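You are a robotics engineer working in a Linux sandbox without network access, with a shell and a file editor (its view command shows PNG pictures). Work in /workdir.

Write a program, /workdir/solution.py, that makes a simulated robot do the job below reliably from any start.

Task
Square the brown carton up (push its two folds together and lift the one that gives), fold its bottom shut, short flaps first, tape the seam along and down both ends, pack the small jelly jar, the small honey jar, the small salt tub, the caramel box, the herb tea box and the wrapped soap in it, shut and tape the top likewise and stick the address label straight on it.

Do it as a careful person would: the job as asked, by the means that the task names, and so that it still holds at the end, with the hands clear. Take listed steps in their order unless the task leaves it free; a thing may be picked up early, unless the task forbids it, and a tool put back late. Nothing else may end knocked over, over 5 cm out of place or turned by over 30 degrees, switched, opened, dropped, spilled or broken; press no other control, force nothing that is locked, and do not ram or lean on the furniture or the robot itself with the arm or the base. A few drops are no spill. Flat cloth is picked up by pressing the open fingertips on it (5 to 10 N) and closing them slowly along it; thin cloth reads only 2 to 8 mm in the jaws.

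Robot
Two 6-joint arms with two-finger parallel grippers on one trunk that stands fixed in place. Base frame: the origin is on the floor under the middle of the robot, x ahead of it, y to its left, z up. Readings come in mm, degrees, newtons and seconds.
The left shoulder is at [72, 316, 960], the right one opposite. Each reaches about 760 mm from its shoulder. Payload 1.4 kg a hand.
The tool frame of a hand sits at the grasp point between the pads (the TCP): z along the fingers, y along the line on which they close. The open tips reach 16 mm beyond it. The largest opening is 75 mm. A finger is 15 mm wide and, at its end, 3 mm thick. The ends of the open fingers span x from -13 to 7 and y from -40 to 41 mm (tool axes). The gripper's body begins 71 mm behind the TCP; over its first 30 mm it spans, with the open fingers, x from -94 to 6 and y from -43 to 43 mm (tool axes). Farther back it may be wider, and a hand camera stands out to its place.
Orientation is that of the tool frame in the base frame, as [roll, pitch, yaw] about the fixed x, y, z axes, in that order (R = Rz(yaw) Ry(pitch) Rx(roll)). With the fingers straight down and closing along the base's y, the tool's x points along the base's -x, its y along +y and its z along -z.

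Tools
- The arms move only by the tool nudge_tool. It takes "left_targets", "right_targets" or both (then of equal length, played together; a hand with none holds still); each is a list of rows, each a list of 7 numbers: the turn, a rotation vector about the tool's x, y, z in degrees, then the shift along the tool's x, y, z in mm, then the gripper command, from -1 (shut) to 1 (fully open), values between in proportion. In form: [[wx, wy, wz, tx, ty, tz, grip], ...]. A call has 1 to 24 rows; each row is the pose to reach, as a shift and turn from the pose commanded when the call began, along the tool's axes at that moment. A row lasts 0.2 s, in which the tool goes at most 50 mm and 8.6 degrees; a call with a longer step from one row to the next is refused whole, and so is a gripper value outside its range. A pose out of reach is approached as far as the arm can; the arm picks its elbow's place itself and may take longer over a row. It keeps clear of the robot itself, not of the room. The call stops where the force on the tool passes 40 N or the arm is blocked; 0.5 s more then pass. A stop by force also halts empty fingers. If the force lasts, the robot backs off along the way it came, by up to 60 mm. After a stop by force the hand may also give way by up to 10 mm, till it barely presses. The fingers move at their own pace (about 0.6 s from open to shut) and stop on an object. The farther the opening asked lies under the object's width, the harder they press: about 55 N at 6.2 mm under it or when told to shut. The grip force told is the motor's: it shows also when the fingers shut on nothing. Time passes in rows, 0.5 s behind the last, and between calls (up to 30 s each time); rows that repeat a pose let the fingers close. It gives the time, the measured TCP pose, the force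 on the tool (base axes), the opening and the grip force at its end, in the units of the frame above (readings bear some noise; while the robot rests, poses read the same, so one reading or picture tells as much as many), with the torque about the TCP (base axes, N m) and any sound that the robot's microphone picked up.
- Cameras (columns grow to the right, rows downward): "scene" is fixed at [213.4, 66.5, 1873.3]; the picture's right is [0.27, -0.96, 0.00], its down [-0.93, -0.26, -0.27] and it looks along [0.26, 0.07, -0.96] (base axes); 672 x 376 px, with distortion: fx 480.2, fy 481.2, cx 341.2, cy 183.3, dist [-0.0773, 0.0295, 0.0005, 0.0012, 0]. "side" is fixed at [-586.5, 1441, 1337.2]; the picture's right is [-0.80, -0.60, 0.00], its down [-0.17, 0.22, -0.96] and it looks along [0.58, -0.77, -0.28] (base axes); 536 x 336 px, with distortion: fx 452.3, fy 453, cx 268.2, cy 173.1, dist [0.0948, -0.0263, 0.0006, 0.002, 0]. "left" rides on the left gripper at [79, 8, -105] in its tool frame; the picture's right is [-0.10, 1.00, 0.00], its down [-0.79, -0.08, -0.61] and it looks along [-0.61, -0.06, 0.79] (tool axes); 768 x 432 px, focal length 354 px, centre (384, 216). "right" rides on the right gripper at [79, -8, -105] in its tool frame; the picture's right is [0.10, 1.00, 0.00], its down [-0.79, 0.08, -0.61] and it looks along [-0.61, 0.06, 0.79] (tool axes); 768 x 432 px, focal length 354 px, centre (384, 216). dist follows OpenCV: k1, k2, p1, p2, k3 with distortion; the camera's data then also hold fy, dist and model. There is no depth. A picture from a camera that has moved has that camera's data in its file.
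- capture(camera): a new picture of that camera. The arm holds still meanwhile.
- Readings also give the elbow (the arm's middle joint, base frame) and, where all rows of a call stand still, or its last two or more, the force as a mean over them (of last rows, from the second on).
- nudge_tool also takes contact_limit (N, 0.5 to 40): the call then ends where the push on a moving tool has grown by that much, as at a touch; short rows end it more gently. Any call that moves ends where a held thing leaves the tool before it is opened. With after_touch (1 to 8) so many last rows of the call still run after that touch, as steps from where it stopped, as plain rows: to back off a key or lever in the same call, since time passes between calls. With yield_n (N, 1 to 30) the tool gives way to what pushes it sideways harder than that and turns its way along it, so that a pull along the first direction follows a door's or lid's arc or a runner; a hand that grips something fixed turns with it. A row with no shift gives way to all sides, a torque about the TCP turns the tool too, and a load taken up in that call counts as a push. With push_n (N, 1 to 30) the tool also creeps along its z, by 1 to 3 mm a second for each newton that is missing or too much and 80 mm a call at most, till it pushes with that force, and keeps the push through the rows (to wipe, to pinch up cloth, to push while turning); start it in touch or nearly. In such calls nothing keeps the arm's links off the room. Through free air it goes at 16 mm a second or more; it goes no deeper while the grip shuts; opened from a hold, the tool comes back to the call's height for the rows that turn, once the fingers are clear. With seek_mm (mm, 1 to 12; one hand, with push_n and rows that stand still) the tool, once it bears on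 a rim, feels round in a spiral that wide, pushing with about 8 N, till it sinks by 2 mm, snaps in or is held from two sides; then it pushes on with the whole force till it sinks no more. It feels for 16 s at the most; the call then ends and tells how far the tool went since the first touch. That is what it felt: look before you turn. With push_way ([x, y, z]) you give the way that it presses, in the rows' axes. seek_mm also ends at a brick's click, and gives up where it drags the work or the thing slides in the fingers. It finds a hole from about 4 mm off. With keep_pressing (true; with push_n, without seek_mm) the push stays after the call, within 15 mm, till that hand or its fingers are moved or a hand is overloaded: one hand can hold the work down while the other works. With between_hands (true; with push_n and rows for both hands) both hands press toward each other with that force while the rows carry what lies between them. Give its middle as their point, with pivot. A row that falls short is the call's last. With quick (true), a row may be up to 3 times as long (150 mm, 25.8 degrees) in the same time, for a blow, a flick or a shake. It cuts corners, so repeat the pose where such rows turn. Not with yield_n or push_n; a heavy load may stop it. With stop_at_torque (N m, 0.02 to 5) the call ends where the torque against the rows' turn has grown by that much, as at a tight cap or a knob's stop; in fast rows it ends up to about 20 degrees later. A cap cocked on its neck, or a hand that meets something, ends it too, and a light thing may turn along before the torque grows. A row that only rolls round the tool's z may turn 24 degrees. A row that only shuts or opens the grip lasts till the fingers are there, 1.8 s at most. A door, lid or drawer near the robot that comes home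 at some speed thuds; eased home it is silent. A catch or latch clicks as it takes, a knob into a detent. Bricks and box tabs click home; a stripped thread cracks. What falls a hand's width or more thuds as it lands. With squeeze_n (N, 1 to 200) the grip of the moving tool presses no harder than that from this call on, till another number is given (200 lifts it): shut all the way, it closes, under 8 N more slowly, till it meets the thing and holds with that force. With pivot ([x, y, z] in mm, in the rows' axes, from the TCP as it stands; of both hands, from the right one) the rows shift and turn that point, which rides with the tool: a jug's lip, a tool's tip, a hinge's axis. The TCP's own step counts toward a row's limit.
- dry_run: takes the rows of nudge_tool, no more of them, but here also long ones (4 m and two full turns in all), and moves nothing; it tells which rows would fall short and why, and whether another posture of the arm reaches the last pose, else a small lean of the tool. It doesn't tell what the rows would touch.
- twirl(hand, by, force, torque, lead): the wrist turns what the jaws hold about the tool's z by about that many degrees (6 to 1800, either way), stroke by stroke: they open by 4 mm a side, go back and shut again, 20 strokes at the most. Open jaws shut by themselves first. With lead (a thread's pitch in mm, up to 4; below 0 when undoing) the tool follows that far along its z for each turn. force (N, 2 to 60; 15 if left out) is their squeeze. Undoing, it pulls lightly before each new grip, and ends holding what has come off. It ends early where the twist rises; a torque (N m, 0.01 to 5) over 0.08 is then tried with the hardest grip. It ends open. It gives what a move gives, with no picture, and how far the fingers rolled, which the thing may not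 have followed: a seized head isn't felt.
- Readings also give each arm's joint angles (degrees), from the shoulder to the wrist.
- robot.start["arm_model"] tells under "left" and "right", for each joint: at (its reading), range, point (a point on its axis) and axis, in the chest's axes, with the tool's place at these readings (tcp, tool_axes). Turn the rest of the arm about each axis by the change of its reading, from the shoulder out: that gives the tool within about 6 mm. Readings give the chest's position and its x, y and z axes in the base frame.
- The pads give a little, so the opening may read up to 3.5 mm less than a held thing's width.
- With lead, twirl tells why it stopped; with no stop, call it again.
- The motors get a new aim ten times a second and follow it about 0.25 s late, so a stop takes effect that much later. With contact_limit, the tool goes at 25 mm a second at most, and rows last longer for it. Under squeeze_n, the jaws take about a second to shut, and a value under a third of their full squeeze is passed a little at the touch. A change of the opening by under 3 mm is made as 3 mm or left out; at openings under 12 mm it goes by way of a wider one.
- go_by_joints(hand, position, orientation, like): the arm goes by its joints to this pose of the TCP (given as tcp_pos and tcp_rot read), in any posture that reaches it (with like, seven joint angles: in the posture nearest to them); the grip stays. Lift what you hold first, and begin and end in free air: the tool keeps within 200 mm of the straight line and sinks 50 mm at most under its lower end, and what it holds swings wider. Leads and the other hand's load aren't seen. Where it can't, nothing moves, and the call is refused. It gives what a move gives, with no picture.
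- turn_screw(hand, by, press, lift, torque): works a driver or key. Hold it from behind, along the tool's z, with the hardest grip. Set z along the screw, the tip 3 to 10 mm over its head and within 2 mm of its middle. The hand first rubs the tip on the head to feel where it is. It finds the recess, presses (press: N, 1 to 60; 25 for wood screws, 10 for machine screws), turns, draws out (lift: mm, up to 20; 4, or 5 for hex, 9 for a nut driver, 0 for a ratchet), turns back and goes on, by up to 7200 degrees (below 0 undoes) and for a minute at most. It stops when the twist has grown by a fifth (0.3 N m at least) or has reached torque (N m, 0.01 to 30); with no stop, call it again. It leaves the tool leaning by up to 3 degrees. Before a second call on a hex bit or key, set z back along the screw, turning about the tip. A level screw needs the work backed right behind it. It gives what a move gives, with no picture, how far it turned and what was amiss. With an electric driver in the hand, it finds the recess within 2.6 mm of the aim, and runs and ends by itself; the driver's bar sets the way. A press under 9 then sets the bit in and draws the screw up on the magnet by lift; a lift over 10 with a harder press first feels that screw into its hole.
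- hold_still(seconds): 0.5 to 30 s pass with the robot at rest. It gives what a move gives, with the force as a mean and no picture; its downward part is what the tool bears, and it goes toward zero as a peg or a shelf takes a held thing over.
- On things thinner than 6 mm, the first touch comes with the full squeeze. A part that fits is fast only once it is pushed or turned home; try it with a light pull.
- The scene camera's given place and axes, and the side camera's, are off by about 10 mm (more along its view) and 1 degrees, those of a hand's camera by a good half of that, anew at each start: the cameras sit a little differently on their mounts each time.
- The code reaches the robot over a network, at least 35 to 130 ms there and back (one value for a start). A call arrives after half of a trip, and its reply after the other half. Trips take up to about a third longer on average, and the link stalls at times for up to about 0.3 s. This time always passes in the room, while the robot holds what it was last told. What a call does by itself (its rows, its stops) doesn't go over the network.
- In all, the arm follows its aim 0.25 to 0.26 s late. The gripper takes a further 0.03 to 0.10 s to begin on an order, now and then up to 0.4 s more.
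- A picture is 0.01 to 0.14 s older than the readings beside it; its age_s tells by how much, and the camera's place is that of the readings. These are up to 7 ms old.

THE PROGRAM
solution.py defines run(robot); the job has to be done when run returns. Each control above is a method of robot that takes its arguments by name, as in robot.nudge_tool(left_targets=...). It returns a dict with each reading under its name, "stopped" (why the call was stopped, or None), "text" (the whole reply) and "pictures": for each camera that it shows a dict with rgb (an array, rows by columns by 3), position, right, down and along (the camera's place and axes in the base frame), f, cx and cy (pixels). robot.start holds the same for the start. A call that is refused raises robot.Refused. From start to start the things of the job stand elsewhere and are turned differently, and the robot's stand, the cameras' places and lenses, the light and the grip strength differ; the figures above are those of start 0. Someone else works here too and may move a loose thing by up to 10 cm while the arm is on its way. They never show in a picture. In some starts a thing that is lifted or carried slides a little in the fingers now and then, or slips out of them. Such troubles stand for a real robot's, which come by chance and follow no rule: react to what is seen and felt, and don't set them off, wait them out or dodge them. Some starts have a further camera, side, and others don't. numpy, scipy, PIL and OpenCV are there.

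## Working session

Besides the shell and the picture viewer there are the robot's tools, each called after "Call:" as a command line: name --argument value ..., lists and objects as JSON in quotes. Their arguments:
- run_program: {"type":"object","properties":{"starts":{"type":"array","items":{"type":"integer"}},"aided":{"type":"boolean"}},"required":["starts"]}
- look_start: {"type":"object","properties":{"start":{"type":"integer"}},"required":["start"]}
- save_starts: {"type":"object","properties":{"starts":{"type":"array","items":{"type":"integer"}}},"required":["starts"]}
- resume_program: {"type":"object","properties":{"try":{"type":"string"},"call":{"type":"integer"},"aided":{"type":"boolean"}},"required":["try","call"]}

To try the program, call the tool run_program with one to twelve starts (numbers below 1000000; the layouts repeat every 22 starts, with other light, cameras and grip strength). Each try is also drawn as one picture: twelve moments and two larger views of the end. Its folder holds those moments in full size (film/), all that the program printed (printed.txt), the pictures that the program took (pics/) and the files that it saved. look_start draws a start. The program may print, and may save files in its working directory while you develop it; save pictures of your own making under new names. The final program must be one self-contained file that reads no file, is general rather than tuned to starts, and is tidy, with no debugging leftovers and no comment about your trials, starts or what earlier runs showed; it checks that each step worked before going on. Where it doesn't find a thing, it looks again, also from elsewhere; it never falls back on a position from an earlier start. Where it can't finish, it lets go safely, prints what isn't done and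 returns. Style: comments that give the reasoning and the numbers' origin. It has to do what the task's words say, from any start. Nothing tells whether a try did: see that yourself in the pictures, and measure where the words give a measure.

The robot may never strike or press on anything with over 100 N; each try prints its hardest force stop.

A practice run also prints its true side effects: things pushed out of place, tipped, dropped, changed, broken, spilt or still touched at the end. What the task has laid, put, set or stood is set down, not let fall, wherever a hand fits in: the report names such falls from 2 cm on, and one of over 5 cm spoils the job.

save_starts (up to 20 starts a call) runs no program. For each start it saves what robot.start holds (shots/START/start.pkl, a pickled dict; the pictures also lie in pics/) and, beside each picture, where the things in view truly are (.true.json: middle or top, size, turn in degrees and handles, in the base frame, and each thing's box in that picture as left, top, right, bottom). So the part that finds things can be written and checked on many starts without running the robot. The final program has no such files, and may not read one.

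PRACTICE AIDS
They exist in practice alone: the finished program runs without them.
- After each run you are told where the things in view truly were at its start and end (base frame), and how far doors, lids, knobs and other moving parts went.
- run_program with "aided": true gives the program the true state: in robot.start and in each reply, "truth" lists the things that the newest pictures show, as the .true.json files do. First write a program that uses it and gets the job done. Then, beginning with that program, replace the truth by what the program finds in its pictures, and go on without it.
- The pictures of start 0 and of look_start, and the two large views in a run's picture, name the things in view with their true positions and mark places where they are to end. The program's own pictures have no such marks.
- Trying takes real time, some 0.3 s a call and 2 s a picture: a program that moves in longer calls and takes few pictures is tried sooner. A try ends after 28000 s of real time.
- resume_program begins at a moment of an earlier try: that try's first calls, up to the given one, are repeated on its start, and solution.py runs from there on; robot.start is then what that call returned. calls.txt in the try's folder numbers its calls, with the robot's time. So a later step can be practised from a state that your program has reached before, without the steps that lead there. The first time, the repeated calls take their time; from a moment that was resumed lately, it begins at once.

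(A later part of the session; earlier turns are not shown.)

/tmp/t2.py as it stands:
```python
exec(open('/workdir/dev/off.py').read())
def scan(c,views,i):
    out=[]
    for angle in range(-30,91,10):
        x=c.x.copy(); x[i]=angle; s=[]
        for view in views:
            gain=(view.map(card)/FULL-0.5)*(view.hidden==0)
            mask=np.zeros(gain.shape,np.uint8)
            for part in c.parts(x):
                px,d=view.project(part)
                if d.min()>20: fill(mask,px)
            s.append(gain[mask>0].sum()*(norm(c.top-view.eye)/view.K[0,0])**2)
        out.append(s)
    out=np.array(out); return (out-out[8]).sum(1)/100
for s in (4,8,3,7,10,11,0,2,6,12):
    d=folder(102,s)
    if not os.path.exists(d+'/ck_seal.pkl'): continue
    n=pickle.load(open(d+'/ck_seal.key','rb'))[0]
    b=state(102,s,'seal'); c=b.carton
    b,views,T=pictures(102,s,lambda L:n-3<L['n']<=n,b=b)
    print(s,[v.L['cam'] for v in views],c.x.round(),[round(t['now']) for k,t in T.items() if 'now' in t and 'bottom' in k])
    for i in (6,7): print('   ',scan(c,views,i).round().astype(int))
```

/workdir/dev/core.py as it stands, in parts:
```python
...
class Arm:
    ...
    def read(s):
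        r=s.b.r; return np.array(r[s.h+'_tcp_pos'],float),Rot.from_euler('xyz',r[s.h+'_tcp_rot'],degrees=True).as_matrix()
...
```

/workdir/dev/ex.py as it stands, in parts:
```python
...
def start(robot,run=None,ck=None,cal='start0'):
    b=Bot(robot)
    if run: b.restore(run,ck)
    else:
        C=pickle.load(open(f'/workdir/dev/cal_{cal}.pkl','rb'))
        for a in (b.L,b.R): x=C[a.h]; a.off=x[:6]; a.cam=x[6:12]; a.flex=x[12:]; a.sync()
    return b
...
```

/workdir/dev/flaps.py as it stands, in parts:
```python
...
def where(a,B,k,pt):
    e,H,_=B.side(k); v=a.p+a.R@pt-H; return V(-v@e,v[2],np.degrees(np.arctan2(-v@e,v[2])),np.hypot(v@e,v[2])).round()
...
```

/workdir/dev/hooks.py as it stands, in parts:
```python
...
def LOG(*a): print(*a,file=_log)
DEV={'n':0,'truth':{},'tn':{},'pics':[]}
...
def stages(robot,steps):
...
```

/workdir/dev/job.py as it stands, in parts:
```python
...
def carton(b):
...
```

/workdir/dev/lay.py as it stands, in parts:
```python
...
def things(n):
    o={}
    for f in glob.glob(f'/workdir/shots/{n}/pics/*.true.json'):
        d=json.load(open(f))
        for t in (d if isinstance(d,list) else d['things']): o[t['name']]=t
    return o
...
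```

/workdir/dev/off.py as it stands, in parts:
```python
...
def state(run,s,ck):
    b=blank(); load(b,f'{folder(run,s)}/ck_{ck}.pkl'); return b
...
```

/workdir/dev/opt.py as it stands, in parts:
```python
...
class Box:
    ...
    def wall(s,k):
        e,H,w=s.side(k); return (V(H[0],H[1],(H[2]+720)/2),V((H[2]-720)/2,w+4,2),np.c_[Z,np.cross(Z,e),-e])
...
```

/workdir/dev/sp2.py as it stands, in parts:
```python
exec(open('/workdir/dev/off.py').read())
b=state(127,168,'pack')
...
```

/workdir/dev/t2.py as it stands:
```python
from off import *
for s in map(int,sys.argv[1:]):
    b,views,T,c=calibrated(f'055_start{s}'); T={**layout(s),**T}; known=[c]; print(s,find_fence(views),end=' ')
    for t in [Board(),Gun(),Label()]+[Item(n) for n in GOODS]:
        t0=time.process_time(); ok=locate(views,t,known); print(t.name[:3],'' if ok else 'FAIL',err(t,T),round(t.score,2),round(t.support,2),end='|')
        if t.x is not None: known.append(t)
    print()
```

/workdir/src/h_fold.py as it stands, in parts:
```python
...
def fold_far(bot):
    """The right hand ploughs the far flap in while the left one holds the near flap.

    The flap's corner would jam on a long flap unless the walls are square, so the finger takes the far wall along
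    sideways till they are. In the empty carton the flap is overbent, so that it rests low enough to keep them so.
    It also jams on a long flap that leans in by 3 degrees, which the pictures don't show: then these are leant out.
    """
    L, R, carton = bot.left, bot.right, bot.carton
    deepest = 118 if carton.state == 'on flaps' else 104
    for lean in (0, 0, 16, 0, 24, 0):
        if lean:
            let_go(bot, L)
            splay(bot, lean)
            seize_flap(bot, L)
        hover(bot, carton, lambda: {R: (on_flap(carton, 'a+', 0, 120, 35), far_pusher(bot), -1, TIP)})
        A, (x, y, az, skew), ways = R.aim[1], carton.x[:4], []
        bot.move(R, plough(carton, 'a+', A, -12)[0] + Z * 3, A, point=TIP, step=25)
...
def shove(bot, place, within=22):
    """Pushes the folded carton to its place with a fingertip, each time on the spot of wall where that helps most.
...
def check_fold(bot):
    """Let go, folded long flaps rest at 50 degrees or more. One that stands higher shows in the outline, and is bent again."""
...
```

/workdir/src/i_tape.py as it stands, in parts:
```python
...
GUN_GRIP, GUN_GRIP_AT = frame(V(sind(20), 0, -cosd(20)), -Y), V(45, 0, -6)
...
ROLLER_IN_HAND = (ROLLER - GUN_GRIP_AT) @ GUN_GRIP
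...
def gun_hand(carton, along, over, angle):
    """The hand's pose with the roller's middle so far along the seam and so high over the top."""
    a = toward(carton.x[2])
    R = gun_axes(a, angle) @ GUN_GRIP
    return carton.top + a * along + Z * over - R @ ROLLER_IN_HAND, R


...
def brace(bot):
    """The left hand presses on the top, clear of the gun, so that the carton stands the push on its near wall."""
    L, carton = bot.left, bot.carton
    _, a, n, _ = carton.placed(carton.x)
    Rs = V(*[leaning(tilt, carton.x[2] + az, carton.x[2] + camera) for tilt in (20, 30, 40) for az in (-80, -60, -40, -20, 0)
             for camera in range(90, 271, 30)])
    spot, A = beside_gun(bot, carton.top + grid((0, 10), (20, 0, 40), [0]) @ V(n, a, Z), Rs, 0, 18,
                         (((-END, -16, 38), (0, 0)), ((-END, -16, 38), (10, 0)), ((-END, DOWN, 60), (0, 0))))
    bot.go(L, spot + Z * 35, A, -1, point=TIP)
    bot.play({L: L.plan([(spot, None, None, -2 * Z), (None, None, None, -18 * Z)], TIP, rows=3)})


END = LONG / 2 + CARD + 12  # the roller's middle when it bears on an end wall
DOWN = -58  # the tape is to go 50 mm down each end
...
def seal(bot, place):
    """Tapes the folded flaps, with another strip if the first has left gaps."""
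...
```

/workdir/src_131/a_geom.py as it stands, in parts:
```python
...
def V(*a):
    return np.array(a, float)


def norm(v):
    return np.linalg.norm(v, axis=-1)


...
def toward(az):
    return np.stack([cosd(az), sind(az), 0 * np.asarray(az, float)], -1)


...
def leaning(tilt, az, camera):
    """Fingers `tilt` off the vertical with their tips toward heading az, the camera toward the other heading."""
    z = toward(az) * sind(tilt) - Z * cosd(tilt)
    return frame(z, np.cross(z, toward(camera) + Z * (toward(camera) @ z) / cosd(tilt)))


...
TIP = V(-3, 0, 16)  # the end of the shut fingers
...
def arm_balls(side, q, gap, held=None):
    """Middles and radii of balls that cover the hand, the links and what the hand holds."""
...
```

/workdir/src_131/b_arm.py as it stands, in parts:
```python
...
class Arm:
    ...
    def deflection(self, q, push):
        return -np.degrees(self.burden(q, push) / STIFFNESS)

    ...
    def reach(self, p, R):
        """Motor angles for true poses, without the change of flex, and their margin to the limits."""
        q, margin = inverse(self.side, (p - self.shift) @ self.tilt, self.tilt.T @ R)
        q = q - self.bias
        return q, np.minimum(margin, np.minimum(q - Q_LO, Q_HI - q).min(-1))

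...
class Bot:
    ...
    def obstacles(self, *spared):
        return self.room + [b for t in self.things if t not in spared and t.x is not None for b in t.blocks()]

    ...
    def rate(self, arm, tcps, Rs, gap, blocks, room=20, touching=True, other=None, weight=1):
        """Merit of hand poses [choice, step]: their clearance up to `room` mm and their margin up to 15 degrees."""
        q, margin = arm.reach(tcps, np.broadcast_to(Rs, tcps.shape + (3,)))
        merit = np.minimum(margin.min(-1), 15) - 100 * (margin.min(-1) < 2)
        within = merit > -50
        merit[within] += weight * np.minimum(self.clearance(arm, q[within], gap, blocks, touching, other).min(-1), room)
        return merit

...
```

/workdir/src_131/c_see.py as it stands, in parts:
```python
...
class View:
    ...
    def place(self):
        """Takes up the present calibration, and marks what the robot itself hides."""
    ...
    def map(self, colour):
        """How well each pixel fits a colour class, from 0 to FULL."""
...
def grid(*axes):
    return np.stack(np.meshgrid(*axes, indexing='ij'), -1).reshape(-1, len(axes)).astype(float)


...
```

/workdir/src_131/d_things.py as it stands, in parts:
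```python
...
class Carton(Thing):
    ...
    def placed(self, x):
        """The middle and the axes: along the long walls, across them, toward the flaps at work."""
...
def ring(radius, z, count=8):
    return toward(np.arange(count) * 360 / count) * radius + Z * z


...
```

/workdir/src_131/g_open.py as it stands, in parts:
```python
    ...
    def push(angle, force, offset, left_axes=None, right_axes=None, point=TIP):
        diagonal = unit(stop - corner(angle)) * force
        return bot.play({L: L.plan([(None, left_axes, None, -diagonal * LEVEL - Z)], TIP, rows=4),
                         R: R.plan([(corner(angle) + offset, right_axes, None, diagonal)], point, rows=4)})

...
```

```bash
cd /workdir; cat > /tmp/t.py <<'E'
exec(open('/workdir/dev/off.py').read())
bot=state(132,180,'seal'); carton=bot.carton; L,R=bot.arms
grip=(GUN_GRIP_AT,GUN_GRIP)
balls = V(*[(u, 0, 0, 15) for u in (-50, -25, 0, 25, 50)], *[(*V(133, 25, 0) + c, 28) for c in ring(30, 0, 6)],
                          (235, -33, -16, 14), (235, -33, 16, 14), (195, -15, 0, 26), (90, -20, -24, 18), (140, -28, -24, 14))
R.held = np.c_[(balls[:, :3] - grip[0]) @ grip[1], balls[:, 3]]; R.load = 4.3, (V(105, 10, 0) - grip[0]) @ grip[1]; R.grip=-1
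bot.things.remove(bot.gun)
strokes=(((-END, -16, 38), (0, 0)), ((-END, -16, 38), (10, 0)), ((-END, DOWN, 60), (0, 0)))
def study(x,state_,spotgrid,tilts,azs,cams):
    carton.x=np.r_[x,90,90,90,90,90.]; carton.state=state_
    _, a, n, _ = carton.placed(carton.x)
    P=[(t,az,c) for t in tilts for az in azs for c in cams]
    Rs = V(*[leaning(t, carton.x[2] + az, carton.x[2] + c) for t,az,c in P])
    G=grid(*spotgrid,[0]); spots=carton.top + G @ V(n, a, Z); gap=0; force=18
    qs = [R.reach(*gun_hand(bot.carton, *pose))[0] for pose, _ in strokes]
    bent = [arm_balls(1, q + R.deflection(q, (a * push[0] + Z * push[1], ROLLER_IN_HAND)), 24) for q, (_, push) in zip(qs, strokes)]
    ns=len(spots); spots, Rs = np.repeat(spots, len(Rs), 0), np.tile(Rs, (len(spots), 1, 1))
    merit = bot.rate(L, (spots - Rs @ TIP)[:, None] + V(0 * Z, 40 * Z), Rs[:, None], gap, bot.obstacles(bot.carton),
                     other=[np.concatenate(part) for part in zip(*map(R.balls, qs))])
    raw=merit.copy()
    merit += -20 * Rs[:, 2, 2] - 6 * np.arange(len(spots)) / len(spots)
    def apart(i,w=0):
        q = L.reach(spots[i] - Rs[i] @ TIP, Rs[i])[0]
        middles, radii = arm_balls(-1, q + L.deflection(q, (-force * Z, TIP)), gap)
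        D=V(*[norm(middles[:, None] - m) - radii[:, None] - r for m, r in bent])
        return np.unravel_index(D.argmin(),D.shape) if w else D.min()
    idx=np.nonzero(merit>20)[0]; A=V(*map(apart,idx))
    o=''
    for name,sc in (('old',np.where(merit[idx]>=np.sort(merit)[-60],merit[idx]+np.minimum(A,45),-99)),('new',merit[idx]+3*np.minimum(A,45))):
        k=sc.argmax(); i=idx[k]; o+=f' | {name} apart {A[k]:.0f} raw {raw[i]:.0f} spot {G[i//len(P)][:2]} {P[i%len(P)]} {[int(v) for v in apart(i,1)]}'
    print(V(*x).round(),o)
for x in ((480,-45,-32),(503,-51,-33),(491,-31,-29),(480,-25,-32),(495,-35,-34),(465,-35,-32),(480,-45,-36),(480,-45,-28),(498,-56,-32),(486,-32,-27)):
    study(x,'on flaps',((0, 10), (20, 0, 40)),(20,30,40),(-80, -60, -40, -20, 0),range(90, 271, 30))
print()
for x in ((480,-45,-32),(503,-51,-33),(491,-31,-29),(480,-25,-32),(495,-35,-34),(465,-35,-32),(480,-45,-36),(480,-45,-28),(498,-56,-32),(486,-32,-27)):
    study(x,'on flaps',((0, 10, 25), (20, 0, 40)),(20,30,40,50),(-100,-80, -60, -40, -20, 0),range(90, 271, 30))
E
python3 /tmp/t.py; grep -n "def arm_balls" -B12 -A22 src/a_geom.py; grep -B12 -A3 "! 319" runs/127_start169/log.txt | cut -c1-170
```

```text
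[480. -45. -32.]  | old apart 45 raw 35 spot [10.  0.] (40, -60, 270) [0, 33, 0] | new apart 45 raw 35 spot [10.  0.] (40, -60, 270) [0, 33, 0]
[503. -51. -33.]  | old apart 32 raw 29 spot [10. 20.] (40, -40, 270) [0, 32, 0] | new apart 40 raw 17 spot [10.  0.] (40, -40, 270) [0, 32, 0]
[491. -31. -29.]  | old apart 49 raw 35 spot [10.  0.] (40, -60, 270) [0, 33, 0] | new apart 49 raw 35 spot [10.  0.] (40, -60, 270) [0, 33, 0]
[480. -25. -32.]  | old apart 39 raw 35 spot [10.  0.] (40, -60, 270) [0, 33, 9] | new apart 46 raw 17 spot [10.  0.] (40, -40, 270) [2, 30, 0]
[495. -35. -34.]  | old apart 35 raw 17 spot [10.  0.] (40, -40, 270) [0, 32, 9] | new apart 35 raw 17 spot [10.  0.] (40, -40, 270) [0, 32, 9]
[465. -35. -32.]  | old apart 50 raw 35 spot [10.  0.] (40, -60, 270) [0, 33, 9] | new apart 50 raw 35 spot [10.  0.] (40, -60, 270) [0, 33, 9]
[480. -45. -36.]  | old apart 36 raw 17 spot [10.  0.] (40, -40, 270) [0, 32, 9] | new apart 36 raw 17 spot [10.  0.] (40, -40, 270) [0, 32, 9]
[480. -45. -28.]  | old apart 52 raw 33 spot [ 0. 20.] (40, -60, 270) [0, 33, 0] | new apart 52 raw 33 spot [ 0. 20.] (40, -60, 270) [0, 33, 0]
[498. -56. -32.]  | old apart 40 raw 29 spot [10. 20.] (40, -40, 270) [0, 32, 0] | new apart 48 raw 17 spot [10.  0.] (40, -40, 270) [0, 32, 0]
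[486. -32. -27.]  | old apart 49 raw 35 spot [ 0. 20.] (40, -60, 270) [0, 33, 0] | new apart 49 raw 35 spot [ 0. 20.] (40, -60, 270) [0, 33, 0]

[480. -45. -32.]  | old apart 45 raw 35 spot [10.  0.] (40, -60, 270) [0, 33, 0] | new apart 45 raw 35 spot [10.  0.] (40, -60, 270) [0, 33, 0]
[503. -51. -33.]  | old apart 40 raw 34 spot [25. 20.] (40, -40, 270) [0, 33, 0] | new apart 48 raw 28 spot [25.  0.] (50, -60, 270) [0, 33, 0]
[491. -31. -29.]  | old apart 47 raw 35 spot [ 0. 20.] (50, -60, 270) [0, 33, 0] | new apart 47 raw 35 spot [ 0. 20.] (50, -60, 270) [0, 33, 0]
[480. -25. -32.]  | old apart 45 raw 35 spot [25. 20.] (40, -40, 270) [0, 32, 9] | new apart 45 raw 35 spot [25. 20.] (40, -40, 270) [0, 32, 9]
[495. -35. -34.]  | old apart 39 raw 33 spot [25.  0.] (50, -60, 270) [0, 33, 0] | new apart 43 raw 26 spot [25. 20.] (50, -40, 270) [0, 32, 0]
[465. -35. -32.]  | old apart 47 raw 35 spot [ 0. 20.] (50, -60, 270) [0, 33, 9] | new apart 47 raw 35 spot [ 0. 20.] (50, -60, 270) [0, 33, 9]
[480. -45. -36.]  | old apart 39 raw 35 spot [25.  0.] (50, -60, 270) [0, 33, 0] | new apart 44 raw 26 spot [25. 20.] (50, -40, 270) [0, 32, 9]
[480. -45. -28.]  | old apart 52 raw 33 spot [ 0. 20.] (40, -60, 270) [0, 33, 0] | new apart 52 raw 33 spot [ 0. 20.] (40, -60, 270) [0, 33, 0]
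[498. -56. -32.]  | old apart 48 raw 35 spot [25. 20.] (40, -40, 270) [0, 32, 0] | new apart 48 raw 35 spot [25. 20.] (40, -40, 270) [0, 32, 0]
[486. -32. -27.]  | old apart 49 raw 35 spot [ 0. 20.] (40, -60, 270) [0, 33, 0] | new apart 49 raw 35 spot [ 0. 20.] (40, -60, 270) [0, 33, 0]
199-def hand_balls(side, gap):
200-    """Balls (x, y, z, radius) that cover the fingers, their flared roots, the body and the camera."""
201-    g, balls = gap / 2, []
202-    for k in (1, -1):
203-        balls += [(-3, k * (g + 2), 10, 5), (-5, k * (g + 4), -3, 8), (-8, k * (g + 7), -20, 12),
204-                  (-25, k * (g + 8), -35, 13), (-8, k * (g + 12), -47, 15), (-42, k * (g + 12), -54, 15),
205-                  (-76, k * (g + 12), -56, 15), (-14, k * 25, -72, 20), (-74, k * 25, -72, 20)]
206-    balls += [(-44, 0, -100, 32), (-44, 0, -135, 32), (-44, 0, -166, 34),
207-              (82, -8 * side, -108, 20), (-5, 0, -137, 8), (11, 0, -135, 8), (28, 0, -132, 8), (45, 0, -128, 8)]
208-    return np.array(balls, float)
209-
210-
211:def arm_balls(side, q, gap, held=None):
212-    """Middles and radii of balls that cover the hand, the links and what the hand holds."""
213-    p, R, (S, E, P, W, _, x5) = forward(side, q)
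214-    own = hand_balls(side, gap) if held is None else np.r_[hand_balls(side, gap), held]
215-    links = [W - 70 * x5, (W + P) / 2 - 30 * x5] + [P + (E - P) * t for t in (0, .2, .4, .6, .8, 1)] \
216-        + [E + (S - E) * t for t in (.2, .4, .6)]
217-    middles = np.concatenate([p[..., None, :] + np.einsum('...ij,kj->...ki', R, own[:, :3]),
218-                              np.stack(links, -2)], -2)
219-    return middles, np.r_[own[:, 3], 40, 38, 38, 36, 36, 36, 42, 52, 42, 36, 36]
220-
221-
   r 309 [-82.  -1.  18.] e [ 1. -1. -0.] p [ -1.   0. -11.] L [-416.  163.   75.]
   r rip
   r 310 [-99.  -1.  17.] e [-0. -1. -1.] p [ -1.   0. -11.] L [-416.  163.   75.]
   r 311 [-105.    3.   15.] e [-6.  3. -2.] p [-1.  0. -1.] L [-416.  163.   75.]
   r 312 [-101.    1.   20.] e [-2.  1. -5.] p [0. 0. 0.] L [-416.  163.   75.]
      roller [-101.    1.   20.] f [-1. -2.  1.] gun ('true', [-105.0, 5.0, 16.0], 91)  [478, -42, 891] yaw -36.0 tilt None; bb=90 fb=90 lb=90 lt=0 b
   r 314 [-144.    3.  -10.] e [-4.  3. -0.] p [0. 0. 0.] L [-416.  163.   75.]
beside 43.70013309377931 26.727591111357327 [489.1 -39.9 899. ] [-0.1 -0.6 -0.8]
#315 t425 go<brace | l [489 -38 937] e[0 2 3] f[ 0.3 -1.9 -1.7] g0
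#316 t427 brace<tape | l [485 -41 907] e[-4 -1  8] f[  0.6  -1.9 -21.6] g0
   r 317 [-143.    2.  -10.] e [-3.  2. -1.] p [ 0. -0.  0.] L [-3.  6.  8.]
   r 318 [-135.   -0.  -10.] e [ 2. -0. -0.] p [ 0. -0.  0.] L [-2.  6. 10.]
   ! 319  right hand : row 2 (row 2: the arm would meet the other arm; short by 6.0 mm and 1.0 degrees)
   r 319 [-132.    0.  -11.] e [0. 0. 0.] p [0. 0. 0.] L [-6.  9. -6.]
   r 320 [-159.    3.  -11.] e [-5.  3. -1.] p [0. 0. 0.] L [-4. 10.  3.]
      anchored [ 1.  -0.1  0.2 -1.2 -1.3  1.3] 432
```

```bash
cd /workdir; python3 - <<'E'
s=open('/tmp/t.py').read()
s=s[:s.index('for x in ((480')].replace("merit[idx]+3*np.minimum(A,45)","np.where(merit[idx]>=np.sort(merit)[-60],merit[idx]+2*np.minimum(A,45),-99)")
s+='''
for st_,home in (('on flaps',V(0,0,0)),('upright',V(20,-10,0))):
  for x in ((480,-45,-32),(503,-51,-33),(491,-31,-29),(480,-25,-32),(495,-35,-34),(465,-35,-32),(480,-45,-36),(480,-45,-28),(498,-56,-32),(483,-38,-36)):
    study(V(*x)+home,st_,((0, 10, 25, 40), (20, 0, 40)),(20,30,40),(-80, -60, -50, -40, -20, 0),range(90, 271, 30))
'''
open('/tmp/t2.py','w').write(s)
E
python3 /tmp/t2.py
```

```text
[480. -45. -32.]  | old apart 45 raw 35 spot [10.  0.] (40, -60, 270) [0, 33, 0] | new apart 45 raw 35 spot [10.  0.] (40, -60, 270) [0, 33, 0]
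[503. -51. -33.]  | old apart 44 raw 33 spot [40. 20.] (40, -40, 270) [0, 33, 0] | new apart 44 raw 33 spot [40. 20.] (40, -40, 270) [0, 33, 0]
[491. -31. -29.]  | old apart 47 raw 35 spot [10. 20.] (40, -50, 270) [0, 33, 0] | new apart 47 raw 35 spot [10. 20.] (40, -50, 270) [0, 33, 0]
[480. -25. -32.]  | old apart 45 raw 35 spot [25. 20.] (40, -40, 270) [0, 32, 9] | new apart 45 raw 35 spot [25. 20.] (40, -40, 270) [0, 32, 9]
[495. -35. -34.]  | old apart 41 raw 35 spot [40.  0.] (40, -50, 270) [0, 33, 0] | new apart 41 raw 35 spot [40.  0.] (40, -50, 270) [0, 33, 0]
[465. -35. -32.]  | old apart 49 raw 35 spot [25.  0.] (30, -50, 270) [0, 33, 9] | new apart 49 raw 35 spot [25.  0.] (30, -50, 270) [0, 33, 9]
[480. -45. -36.]  | old apart 43 raw 35 spot [40.  0.] (40, -50, 270) [0, 33, 0] | new apart 43 raw 35 spot [40.  0.] (40, -50, 270) [0, 33, 0]
[480. -45. -28.]  | old apart 55 raw 35 spot [25. 20.] (30, -40, 270) [0, 33, 9] | new apart 55 raw 35 spot [25. 20.] (30, -40, 270) [0, 33, 9]
[498. -56. -32.]  | old apart 48 raw 35 spot [25. 20.] (40, -40, 270) [0, 32, 0] | new apart 48 raw 35 spot [25. 20.] (40, -40, 270) [0, 32, 0]
[483. -38. -36.]  | old apart 39 raw 30 spot [40.  0.] (40, -50, 270) [0, 33, 0] | new apart 45 raw 23 spot [40.  0.] (40, -40, 270) [0, 32, 9]
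[500. -55. -32.]  | old apart 47 raw 35 spot [10. 20.] (40, -50, 270) [0, 32, 9] | new apart 47 raw 35 spot [10. 20.] (40, -50, 270) [0, 32, 9]
[523. -61. -33.]  | old apart 48 raw 31 spot [40. 20.] (40, -40, 270) [0, 32, 0] | new apart 48 raw 31 spot [40. 20.] (40, -40, 270) [0, 32, 0]
[511. -41. -29.]  | old apart 51 raw 35 spot [10. 20.] (40, -50, 270) [0, 32, 9] | new apart 51 raw 35 spot [10. 20.] (40, -50, 270) [0, 32, 9]
[500. -35. -32.]  | old apart 46 raw 35 spot [25.  0.] (30, -50, 270) [0, 32, 9] | new apart 46 raw 35 spot [25.  0.] (30, -50, 270) [0, 32, 9]
[515. -45. -34.]  | old apart 50 raw 33 spot [40.  0.] (40, -50, 270) [0, 33, 0] | new apart 50 raw 33 spot [40.  0.] (40, -50, 270) [0, 33, 0]
[485. -45. -32.]  | old apart 47 raw 35 spot [25. 20.] (30, -40, 270) [2, 31, 9] | new apart 47 raw 35 spot [25. 20.] (30, -40, 270) [2, 31, 9]
[500. -55. -36.]  | old apart 51 raw 35 spot [40.  0.] (40, -50, 270) [0, 33, 9] | new apart 51 raw 35 spot [40.  0.] (40, -50, 270) [0, 33, 9]
[500. -55. -28.]  | old apart 56 raw 35 spot [25. 20.] (30, -40, 270) [2, 31, 9] | new apart 56 raw 35 spot [25. 20.] (30, -40, 270) [2, 31, 9]
[518. -66. -32.]  | old apart 48 raw 35 spot [25. 20.] (40, -40, 270) [0, 32, 9] | new apart 48 raw 35 spot [25. 20.] (40, -40, 270) [0, 32, 9]
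[503. -48. -36.]  | old apart 47 raw 35 spot [40.  0.] (40, -50, 270) [0, 33, 9] | new apart 47 raw 35 spot [40.  0.] (40, -50, 270) [0, 33, 9]
```

```bash
cd /workdir; python3 - <<'E'
s=open('/workdir/src/i_tape.py').read()
old='''for az in (-80, -60, -40, -20, 0)
             for camera in range(90, 271, 30)])
    spot, A = beside_gun(bot, carton.top + grid((0, 10), (20, 0, 40), [0]) @ V(n, a, Z), Rs, 0, 18,'''
new='''for az in (-80, -60, -50, -40, -20, 0)
             for camera in range(90, 271, 30)])
    spot, A = beside_gun(bot, carton.top + grid((0, 10, 25, 40), (20, 0, 40), [0]) @ V(n, a, Z), Rs, 0, 18,'''
assert old in s
s=s.replace(old,new)
old='''    """The left hand presses on the top, clear of the gun, so that the carton stands the push on its near wall."""'''
new='''    """The left hand presses on the top, so that the carton stands the push on its near wall.

    That is best done on the seam, but farther to the left the forearm leaves the gun more room.
    """'''
assert old in s
s=s.replace(old,new)
open('/workdir/src/i_tape.py','w').write(s)
E
cat > dev/m_s.py <<'E'
DEV["rolllog"]=0
_bg=beside_gun
def beside_gun(bot,spots,Rs,gap,force,strokes):
    if gap==0 and len(spots)==12: spots=spots[9:]
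    return _bg(bot,spots,Rs,gap,force,strokes)
def odd(end):
    def f(b):
        check_fold(b); place=b.places[end]
        with suppress(Failed): shove(b,place+toward(place[2])*33+V(4,6,-3),12)
        LOG('DISPLACED',b.carton.x.round()); shove(b,place); LOG('BACK',b.carton.x.round())
        seal(b,place)
    return f
def run(robot):
    stages(robot,[('seal',odd('bottom'))] if robot.start['clock']<500 else [('seal2',odd('top'))])
E
python3 build.py dev/m_s.py
```

```text
3202 lines
```

Call:
resume_program --try "132_start180" --call 274 --aided true

```text
start 180: the program ran to its end; ended at 584 s after 176 calls; force stops 0; side effects: none; picture: runs/133_start180/film.png
truly, at the start (base frame, mm): brown carton middle [474.0, 34.0, 722.0], turned -113.0 degrees; small jelly jar middle [358.0, 284.0, 751.0], turned -172.0 degrees; brown carton inside top [433.0, 52.0, 798.0], turned -113.0 degrees; small honey jar middle [567.0, 372.0, 751.0], turned -87.0 degrees; small salt tub middle [332.0, 403.0, 750.0], turned 77.0 degrees; caramel box middle [315.0, -237.0, 750.0], turned -46.0 degrees; herb tea box middle [315.0, -417.0, 752.0], turned 110.0 degrees; wrapped soap middle [310.0, -554.0, 737.0], turned -158.0 degrees; address label middle [563.0, 261.0, 795.0], turned -111.0 degrees; brown carton left bottom flap middle [409.0, 100.0, 728.0], turned to 0.0 degrees (shut 90.0, open 0.0); brown carton front bottom flap middle [392.0, 69.0, 722.0], turned to 0.0 degrees (shut 90.0, open 0.0); brown carton back bottom flap middle [333.0, -69.0, 731.0], turned to 0.0 degrees (shut 90.0, open 0.0); brown carton right bottom flap middle [323.0, -103.0, 724.0], turned to -0.0 degrees (shut 90.0, open 0.0); brown carton left wall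 middle [487.0, 66.0, 728.0], turned to 2.0 degrees (shut 90.0, open 0.0); brown carton back wall middle [415.0, -104.0, 731.0], turned to 178.0 degrees (shut 90.0, open 0.0); label feeder middle [588.0, 252.0, 757.0], turned -111.0 degrees
truly, at the end (base frame, mm): brown carton middle [425.0, -119.0, 846.0], turned -34.0 degrees; small jelly jar middle [358.0, 284.0, 751.0], turned -172.0 degrees; brown carton inside top [468.0, -55.0, 891.0], turned -34.0 degrees; small honey jar middle [567.0, 372.0, 751.0], turned -87.0 degrees; small salt tub middle [332.0, 403.0, 750.0], turned 77.0 degrees; caramel box middle [405.0, -387.0, 750.0], turned -45.0 degrees; herb tea box middle [315.0, -417.0, 752.0], turned 110.0 degrees; wrapped soap middle [310.0, -554.0, 737.0], turned -158.0 degrees; address label middle [563.0, 261.0, 795.0], turned -111.0 degrees; brown carton front bottom flap middle [446.0, -87.0, 897.0], turned to 90.3 degrees (shut 90.0, open 0.0); brown carton left bottom flap middle [407.0, -14.0, 893.0], turned to 90.0 degrees (shut 90.0, open 0.0); brown carton left wall middle [375.0, 7.0, 846.0], turned to 89.9 degrees (shut 90.0, open 0.0); brown carton right bottom flap middle [529.0, -97.0, 893.0], turned to 90.0 degrees (shut 90.0, open 0.0); brown carton front top flap middle [425.0, -119.0, 758.0], turned to 0.9 degrees (shut 90.0, open 0.0); brown carton back bottom flap middle [490.0, -23.0, 897.0], turned to 90.3 degrees (shut 90.0, open 0.0); brown carton right wall middle [561.0, -118.0, 846.0], turned to 89.9 degrees (shut 90.0, open 0.0)
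truly, parts that move: brown carton left bottom flap turns from 90 (shut) to 0 (open) degrees: 0 at the start, -2.8 to 119.7 on the way, 90 at the end; brown carton front bottom flap turns from 90 (shut) to 0 (open) degrees: 0 at the start, -3.3 to 90.3 on the way, 90.3 at the end; brown carton back bottom flap turns from 90 (shut) to 0 (open) degrees: 0 at the start, -6.9 to 90.3 on the way, 90.3 at the end; brown carton right bottom flap turns from 90 (shut) to 0 (open) degrees: -0 at the start, -0 to 120.7 on the way, 90 at the end; brown carton left wall turns from 90 (shut) to 0 (open) degrees: 2 at the start, 2 to 135 on the way, 89.9 at the end; brown carton back wall turns from 90 (shut) to 0 (open) degrees: 178 at the start, 45 to 178 on the way, 90.1 at the end; brown carton back top flap turns from 90 (shut) to 0 (open) degrees: 0 at the start, 0 to 2.6 on the way, 0 at the end; brown carton front top flap turns from 90 (shut) to 0 (open) degrees: 0 at the start, -0.4 to 5 on the way, 0.9 at the end
DONE 583
```

Call:
resume_program --try "132_start180" --call 1084 --aided true

```text
start 180: the program ran to its end; ended at 1775 s after 264 calls; force stops 0; side effects: none; picture: runs/134_start180/film.png
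truly, at the start (base frame, mm): brown carton middle [474.0, 34.0, 722.0], turned -113.0 degrees; small jelly jar middle [358.0, 284.0, 751.0], turned -172.0 degrees; brown carton inside top [433.0, 52.0, 798.0], turned -113.0 degrees; small honey jar middle [567.0, 372.0, 751.0], turned -87.0 degrees; small salt tub middle [332.0, 403.0, 750.0], turned 77.0 degrees; caramel box middle [315.0, -237.0, 750.0], turned -46.0 degrees; herb tea box middle [315.0, -417.0, 752.0], turned 110.0 degrees; wrapped soap middle [310.0, -554.0, 737.0], turned -158.0 degrees; address label middle [563.0, 261.0, 795.0], turned -111.0 degrees; brown carton left bottom flap middle [409.0, 100.0, 728.0], turned to 0.0 degrees (shut 90.0, open 0.0); brown carton front bottom flap middle [392.0, 69.0, 722.0], turned to 0.0 degrees (shut 90.0, open 0.0); brown carton back bottom flap middle [333.0, -69.0, 731.0], turned to 0.0 degrees (shut 90.0, open 0.0); brown carton right bottom flap middle [323.0, -103.0, 724.0], turned to -0.0 degrees (shut 90.0, open 0.0); brown carton left wall middle [487.0, 66.0, 728.0], turned to 2.0 degrees (shut 90.0, open 0.0); brown carton back wall middle [415.0, -104.0, 731.0], turned to 178.0 degrees (shut 90.0, open 0.0); label feeder middle [588.0, 252.0, 757.0], turned -111.0 degrees
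truly, at the end (base frame, mm): brown carton middle [462.0, -126.0, 772.0], turned 144.0 degrees; small jelly jar middle [596.0, -82.0, 758.0], turned 36.0 degrees; small honey jar middle [486.0, 10.0, 758.0], turned 123.0 degrees; small salt tub middle [548.0, -32.0, 755.0], turned -15.0 degrees; caramel box middle [429.0, -53.0, 757.0], turned 56.0 degrees; herb tea box middle [534.0, -143.0, 759.0], turned 145.0 degrees; wrapped soap middle [490.0, -87.0, 740.0], turned 144.0 degrees; address label middle [563.0, 262.0, 795.0], turned -111.0 degrees; brown carton front top flap middle [484.0, -95.0, 823.0], turned to 90.3 degrees (shut 90.0, open 0.0); brown carton right top flap middle [446.0, -21.0, 819.0], turned to 90.0 degrees (shut 90.0, open 0.0); brown carton right wall middle [415.0, 2.0, 772.0], turned to 89.8 degrees (shut 90.0, open 0.0); brown carton left top flap middle [566.0, -106.0, 819.0], turned to 90.0 degrees (shut 90.0, open 0.0); brown carton back top flap middle [529.0, -32.0, 823.0], turned to 90.3 degrees (shut 90.0, open 0.0); brown carton front bottom flap middle [484.0, -95.0, 722.0], turned to 90.0 degrees (shut 90.0, open 0.0); label feeder middle [587.0, 253.0, 757.0], turned -111.0 degrees; red tape gun middle [546.0, -413.0, 749.0], turned 48.0 degrees
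truly, parts that move: brown carton left bottom flap turns from 90 (shut) to 0 (open) degrees: 0 at the start, 0 to 90 on the way, 89.7 at the end; brown carton front bottom flap turns from 90 (shut) to 0 (open) degrees: 0 at the start, 0 to 90.3 on the way, 90 at the end; brown carton back bottom flap turns from 90 (shut) to 0 (open) degrees: 0 at the start, 0 to 90.3 on the way, 90 at the end; brown carton right bottom flap turns from 90 (shut) to 0 (open) degrees: -0 at the start, -0 to -0 on the way, -0 at the end; brown carton left wall turns from 90 (shut) to 0 (open) degrees: 2 at the start, 2 to 89.9 on the way, 89.8 at the end; brown carton back wall turns from 90 (shut) to 0 (open) degrees: 178 at the start, 90.1 to 178 on the way, 90.2 at the end; brown carton left top flap turns from 90 (shut) to 0 (open) degrees: 1 at the start, 0.9 to 105.3 on the way, 90 at the end; brown carton back top flap turns from 90 (shut) to 0 (open) degrees: 0.1 at the start, -1.7 to 90.3 on the way, 90.3 at the end
DONE 1774
```

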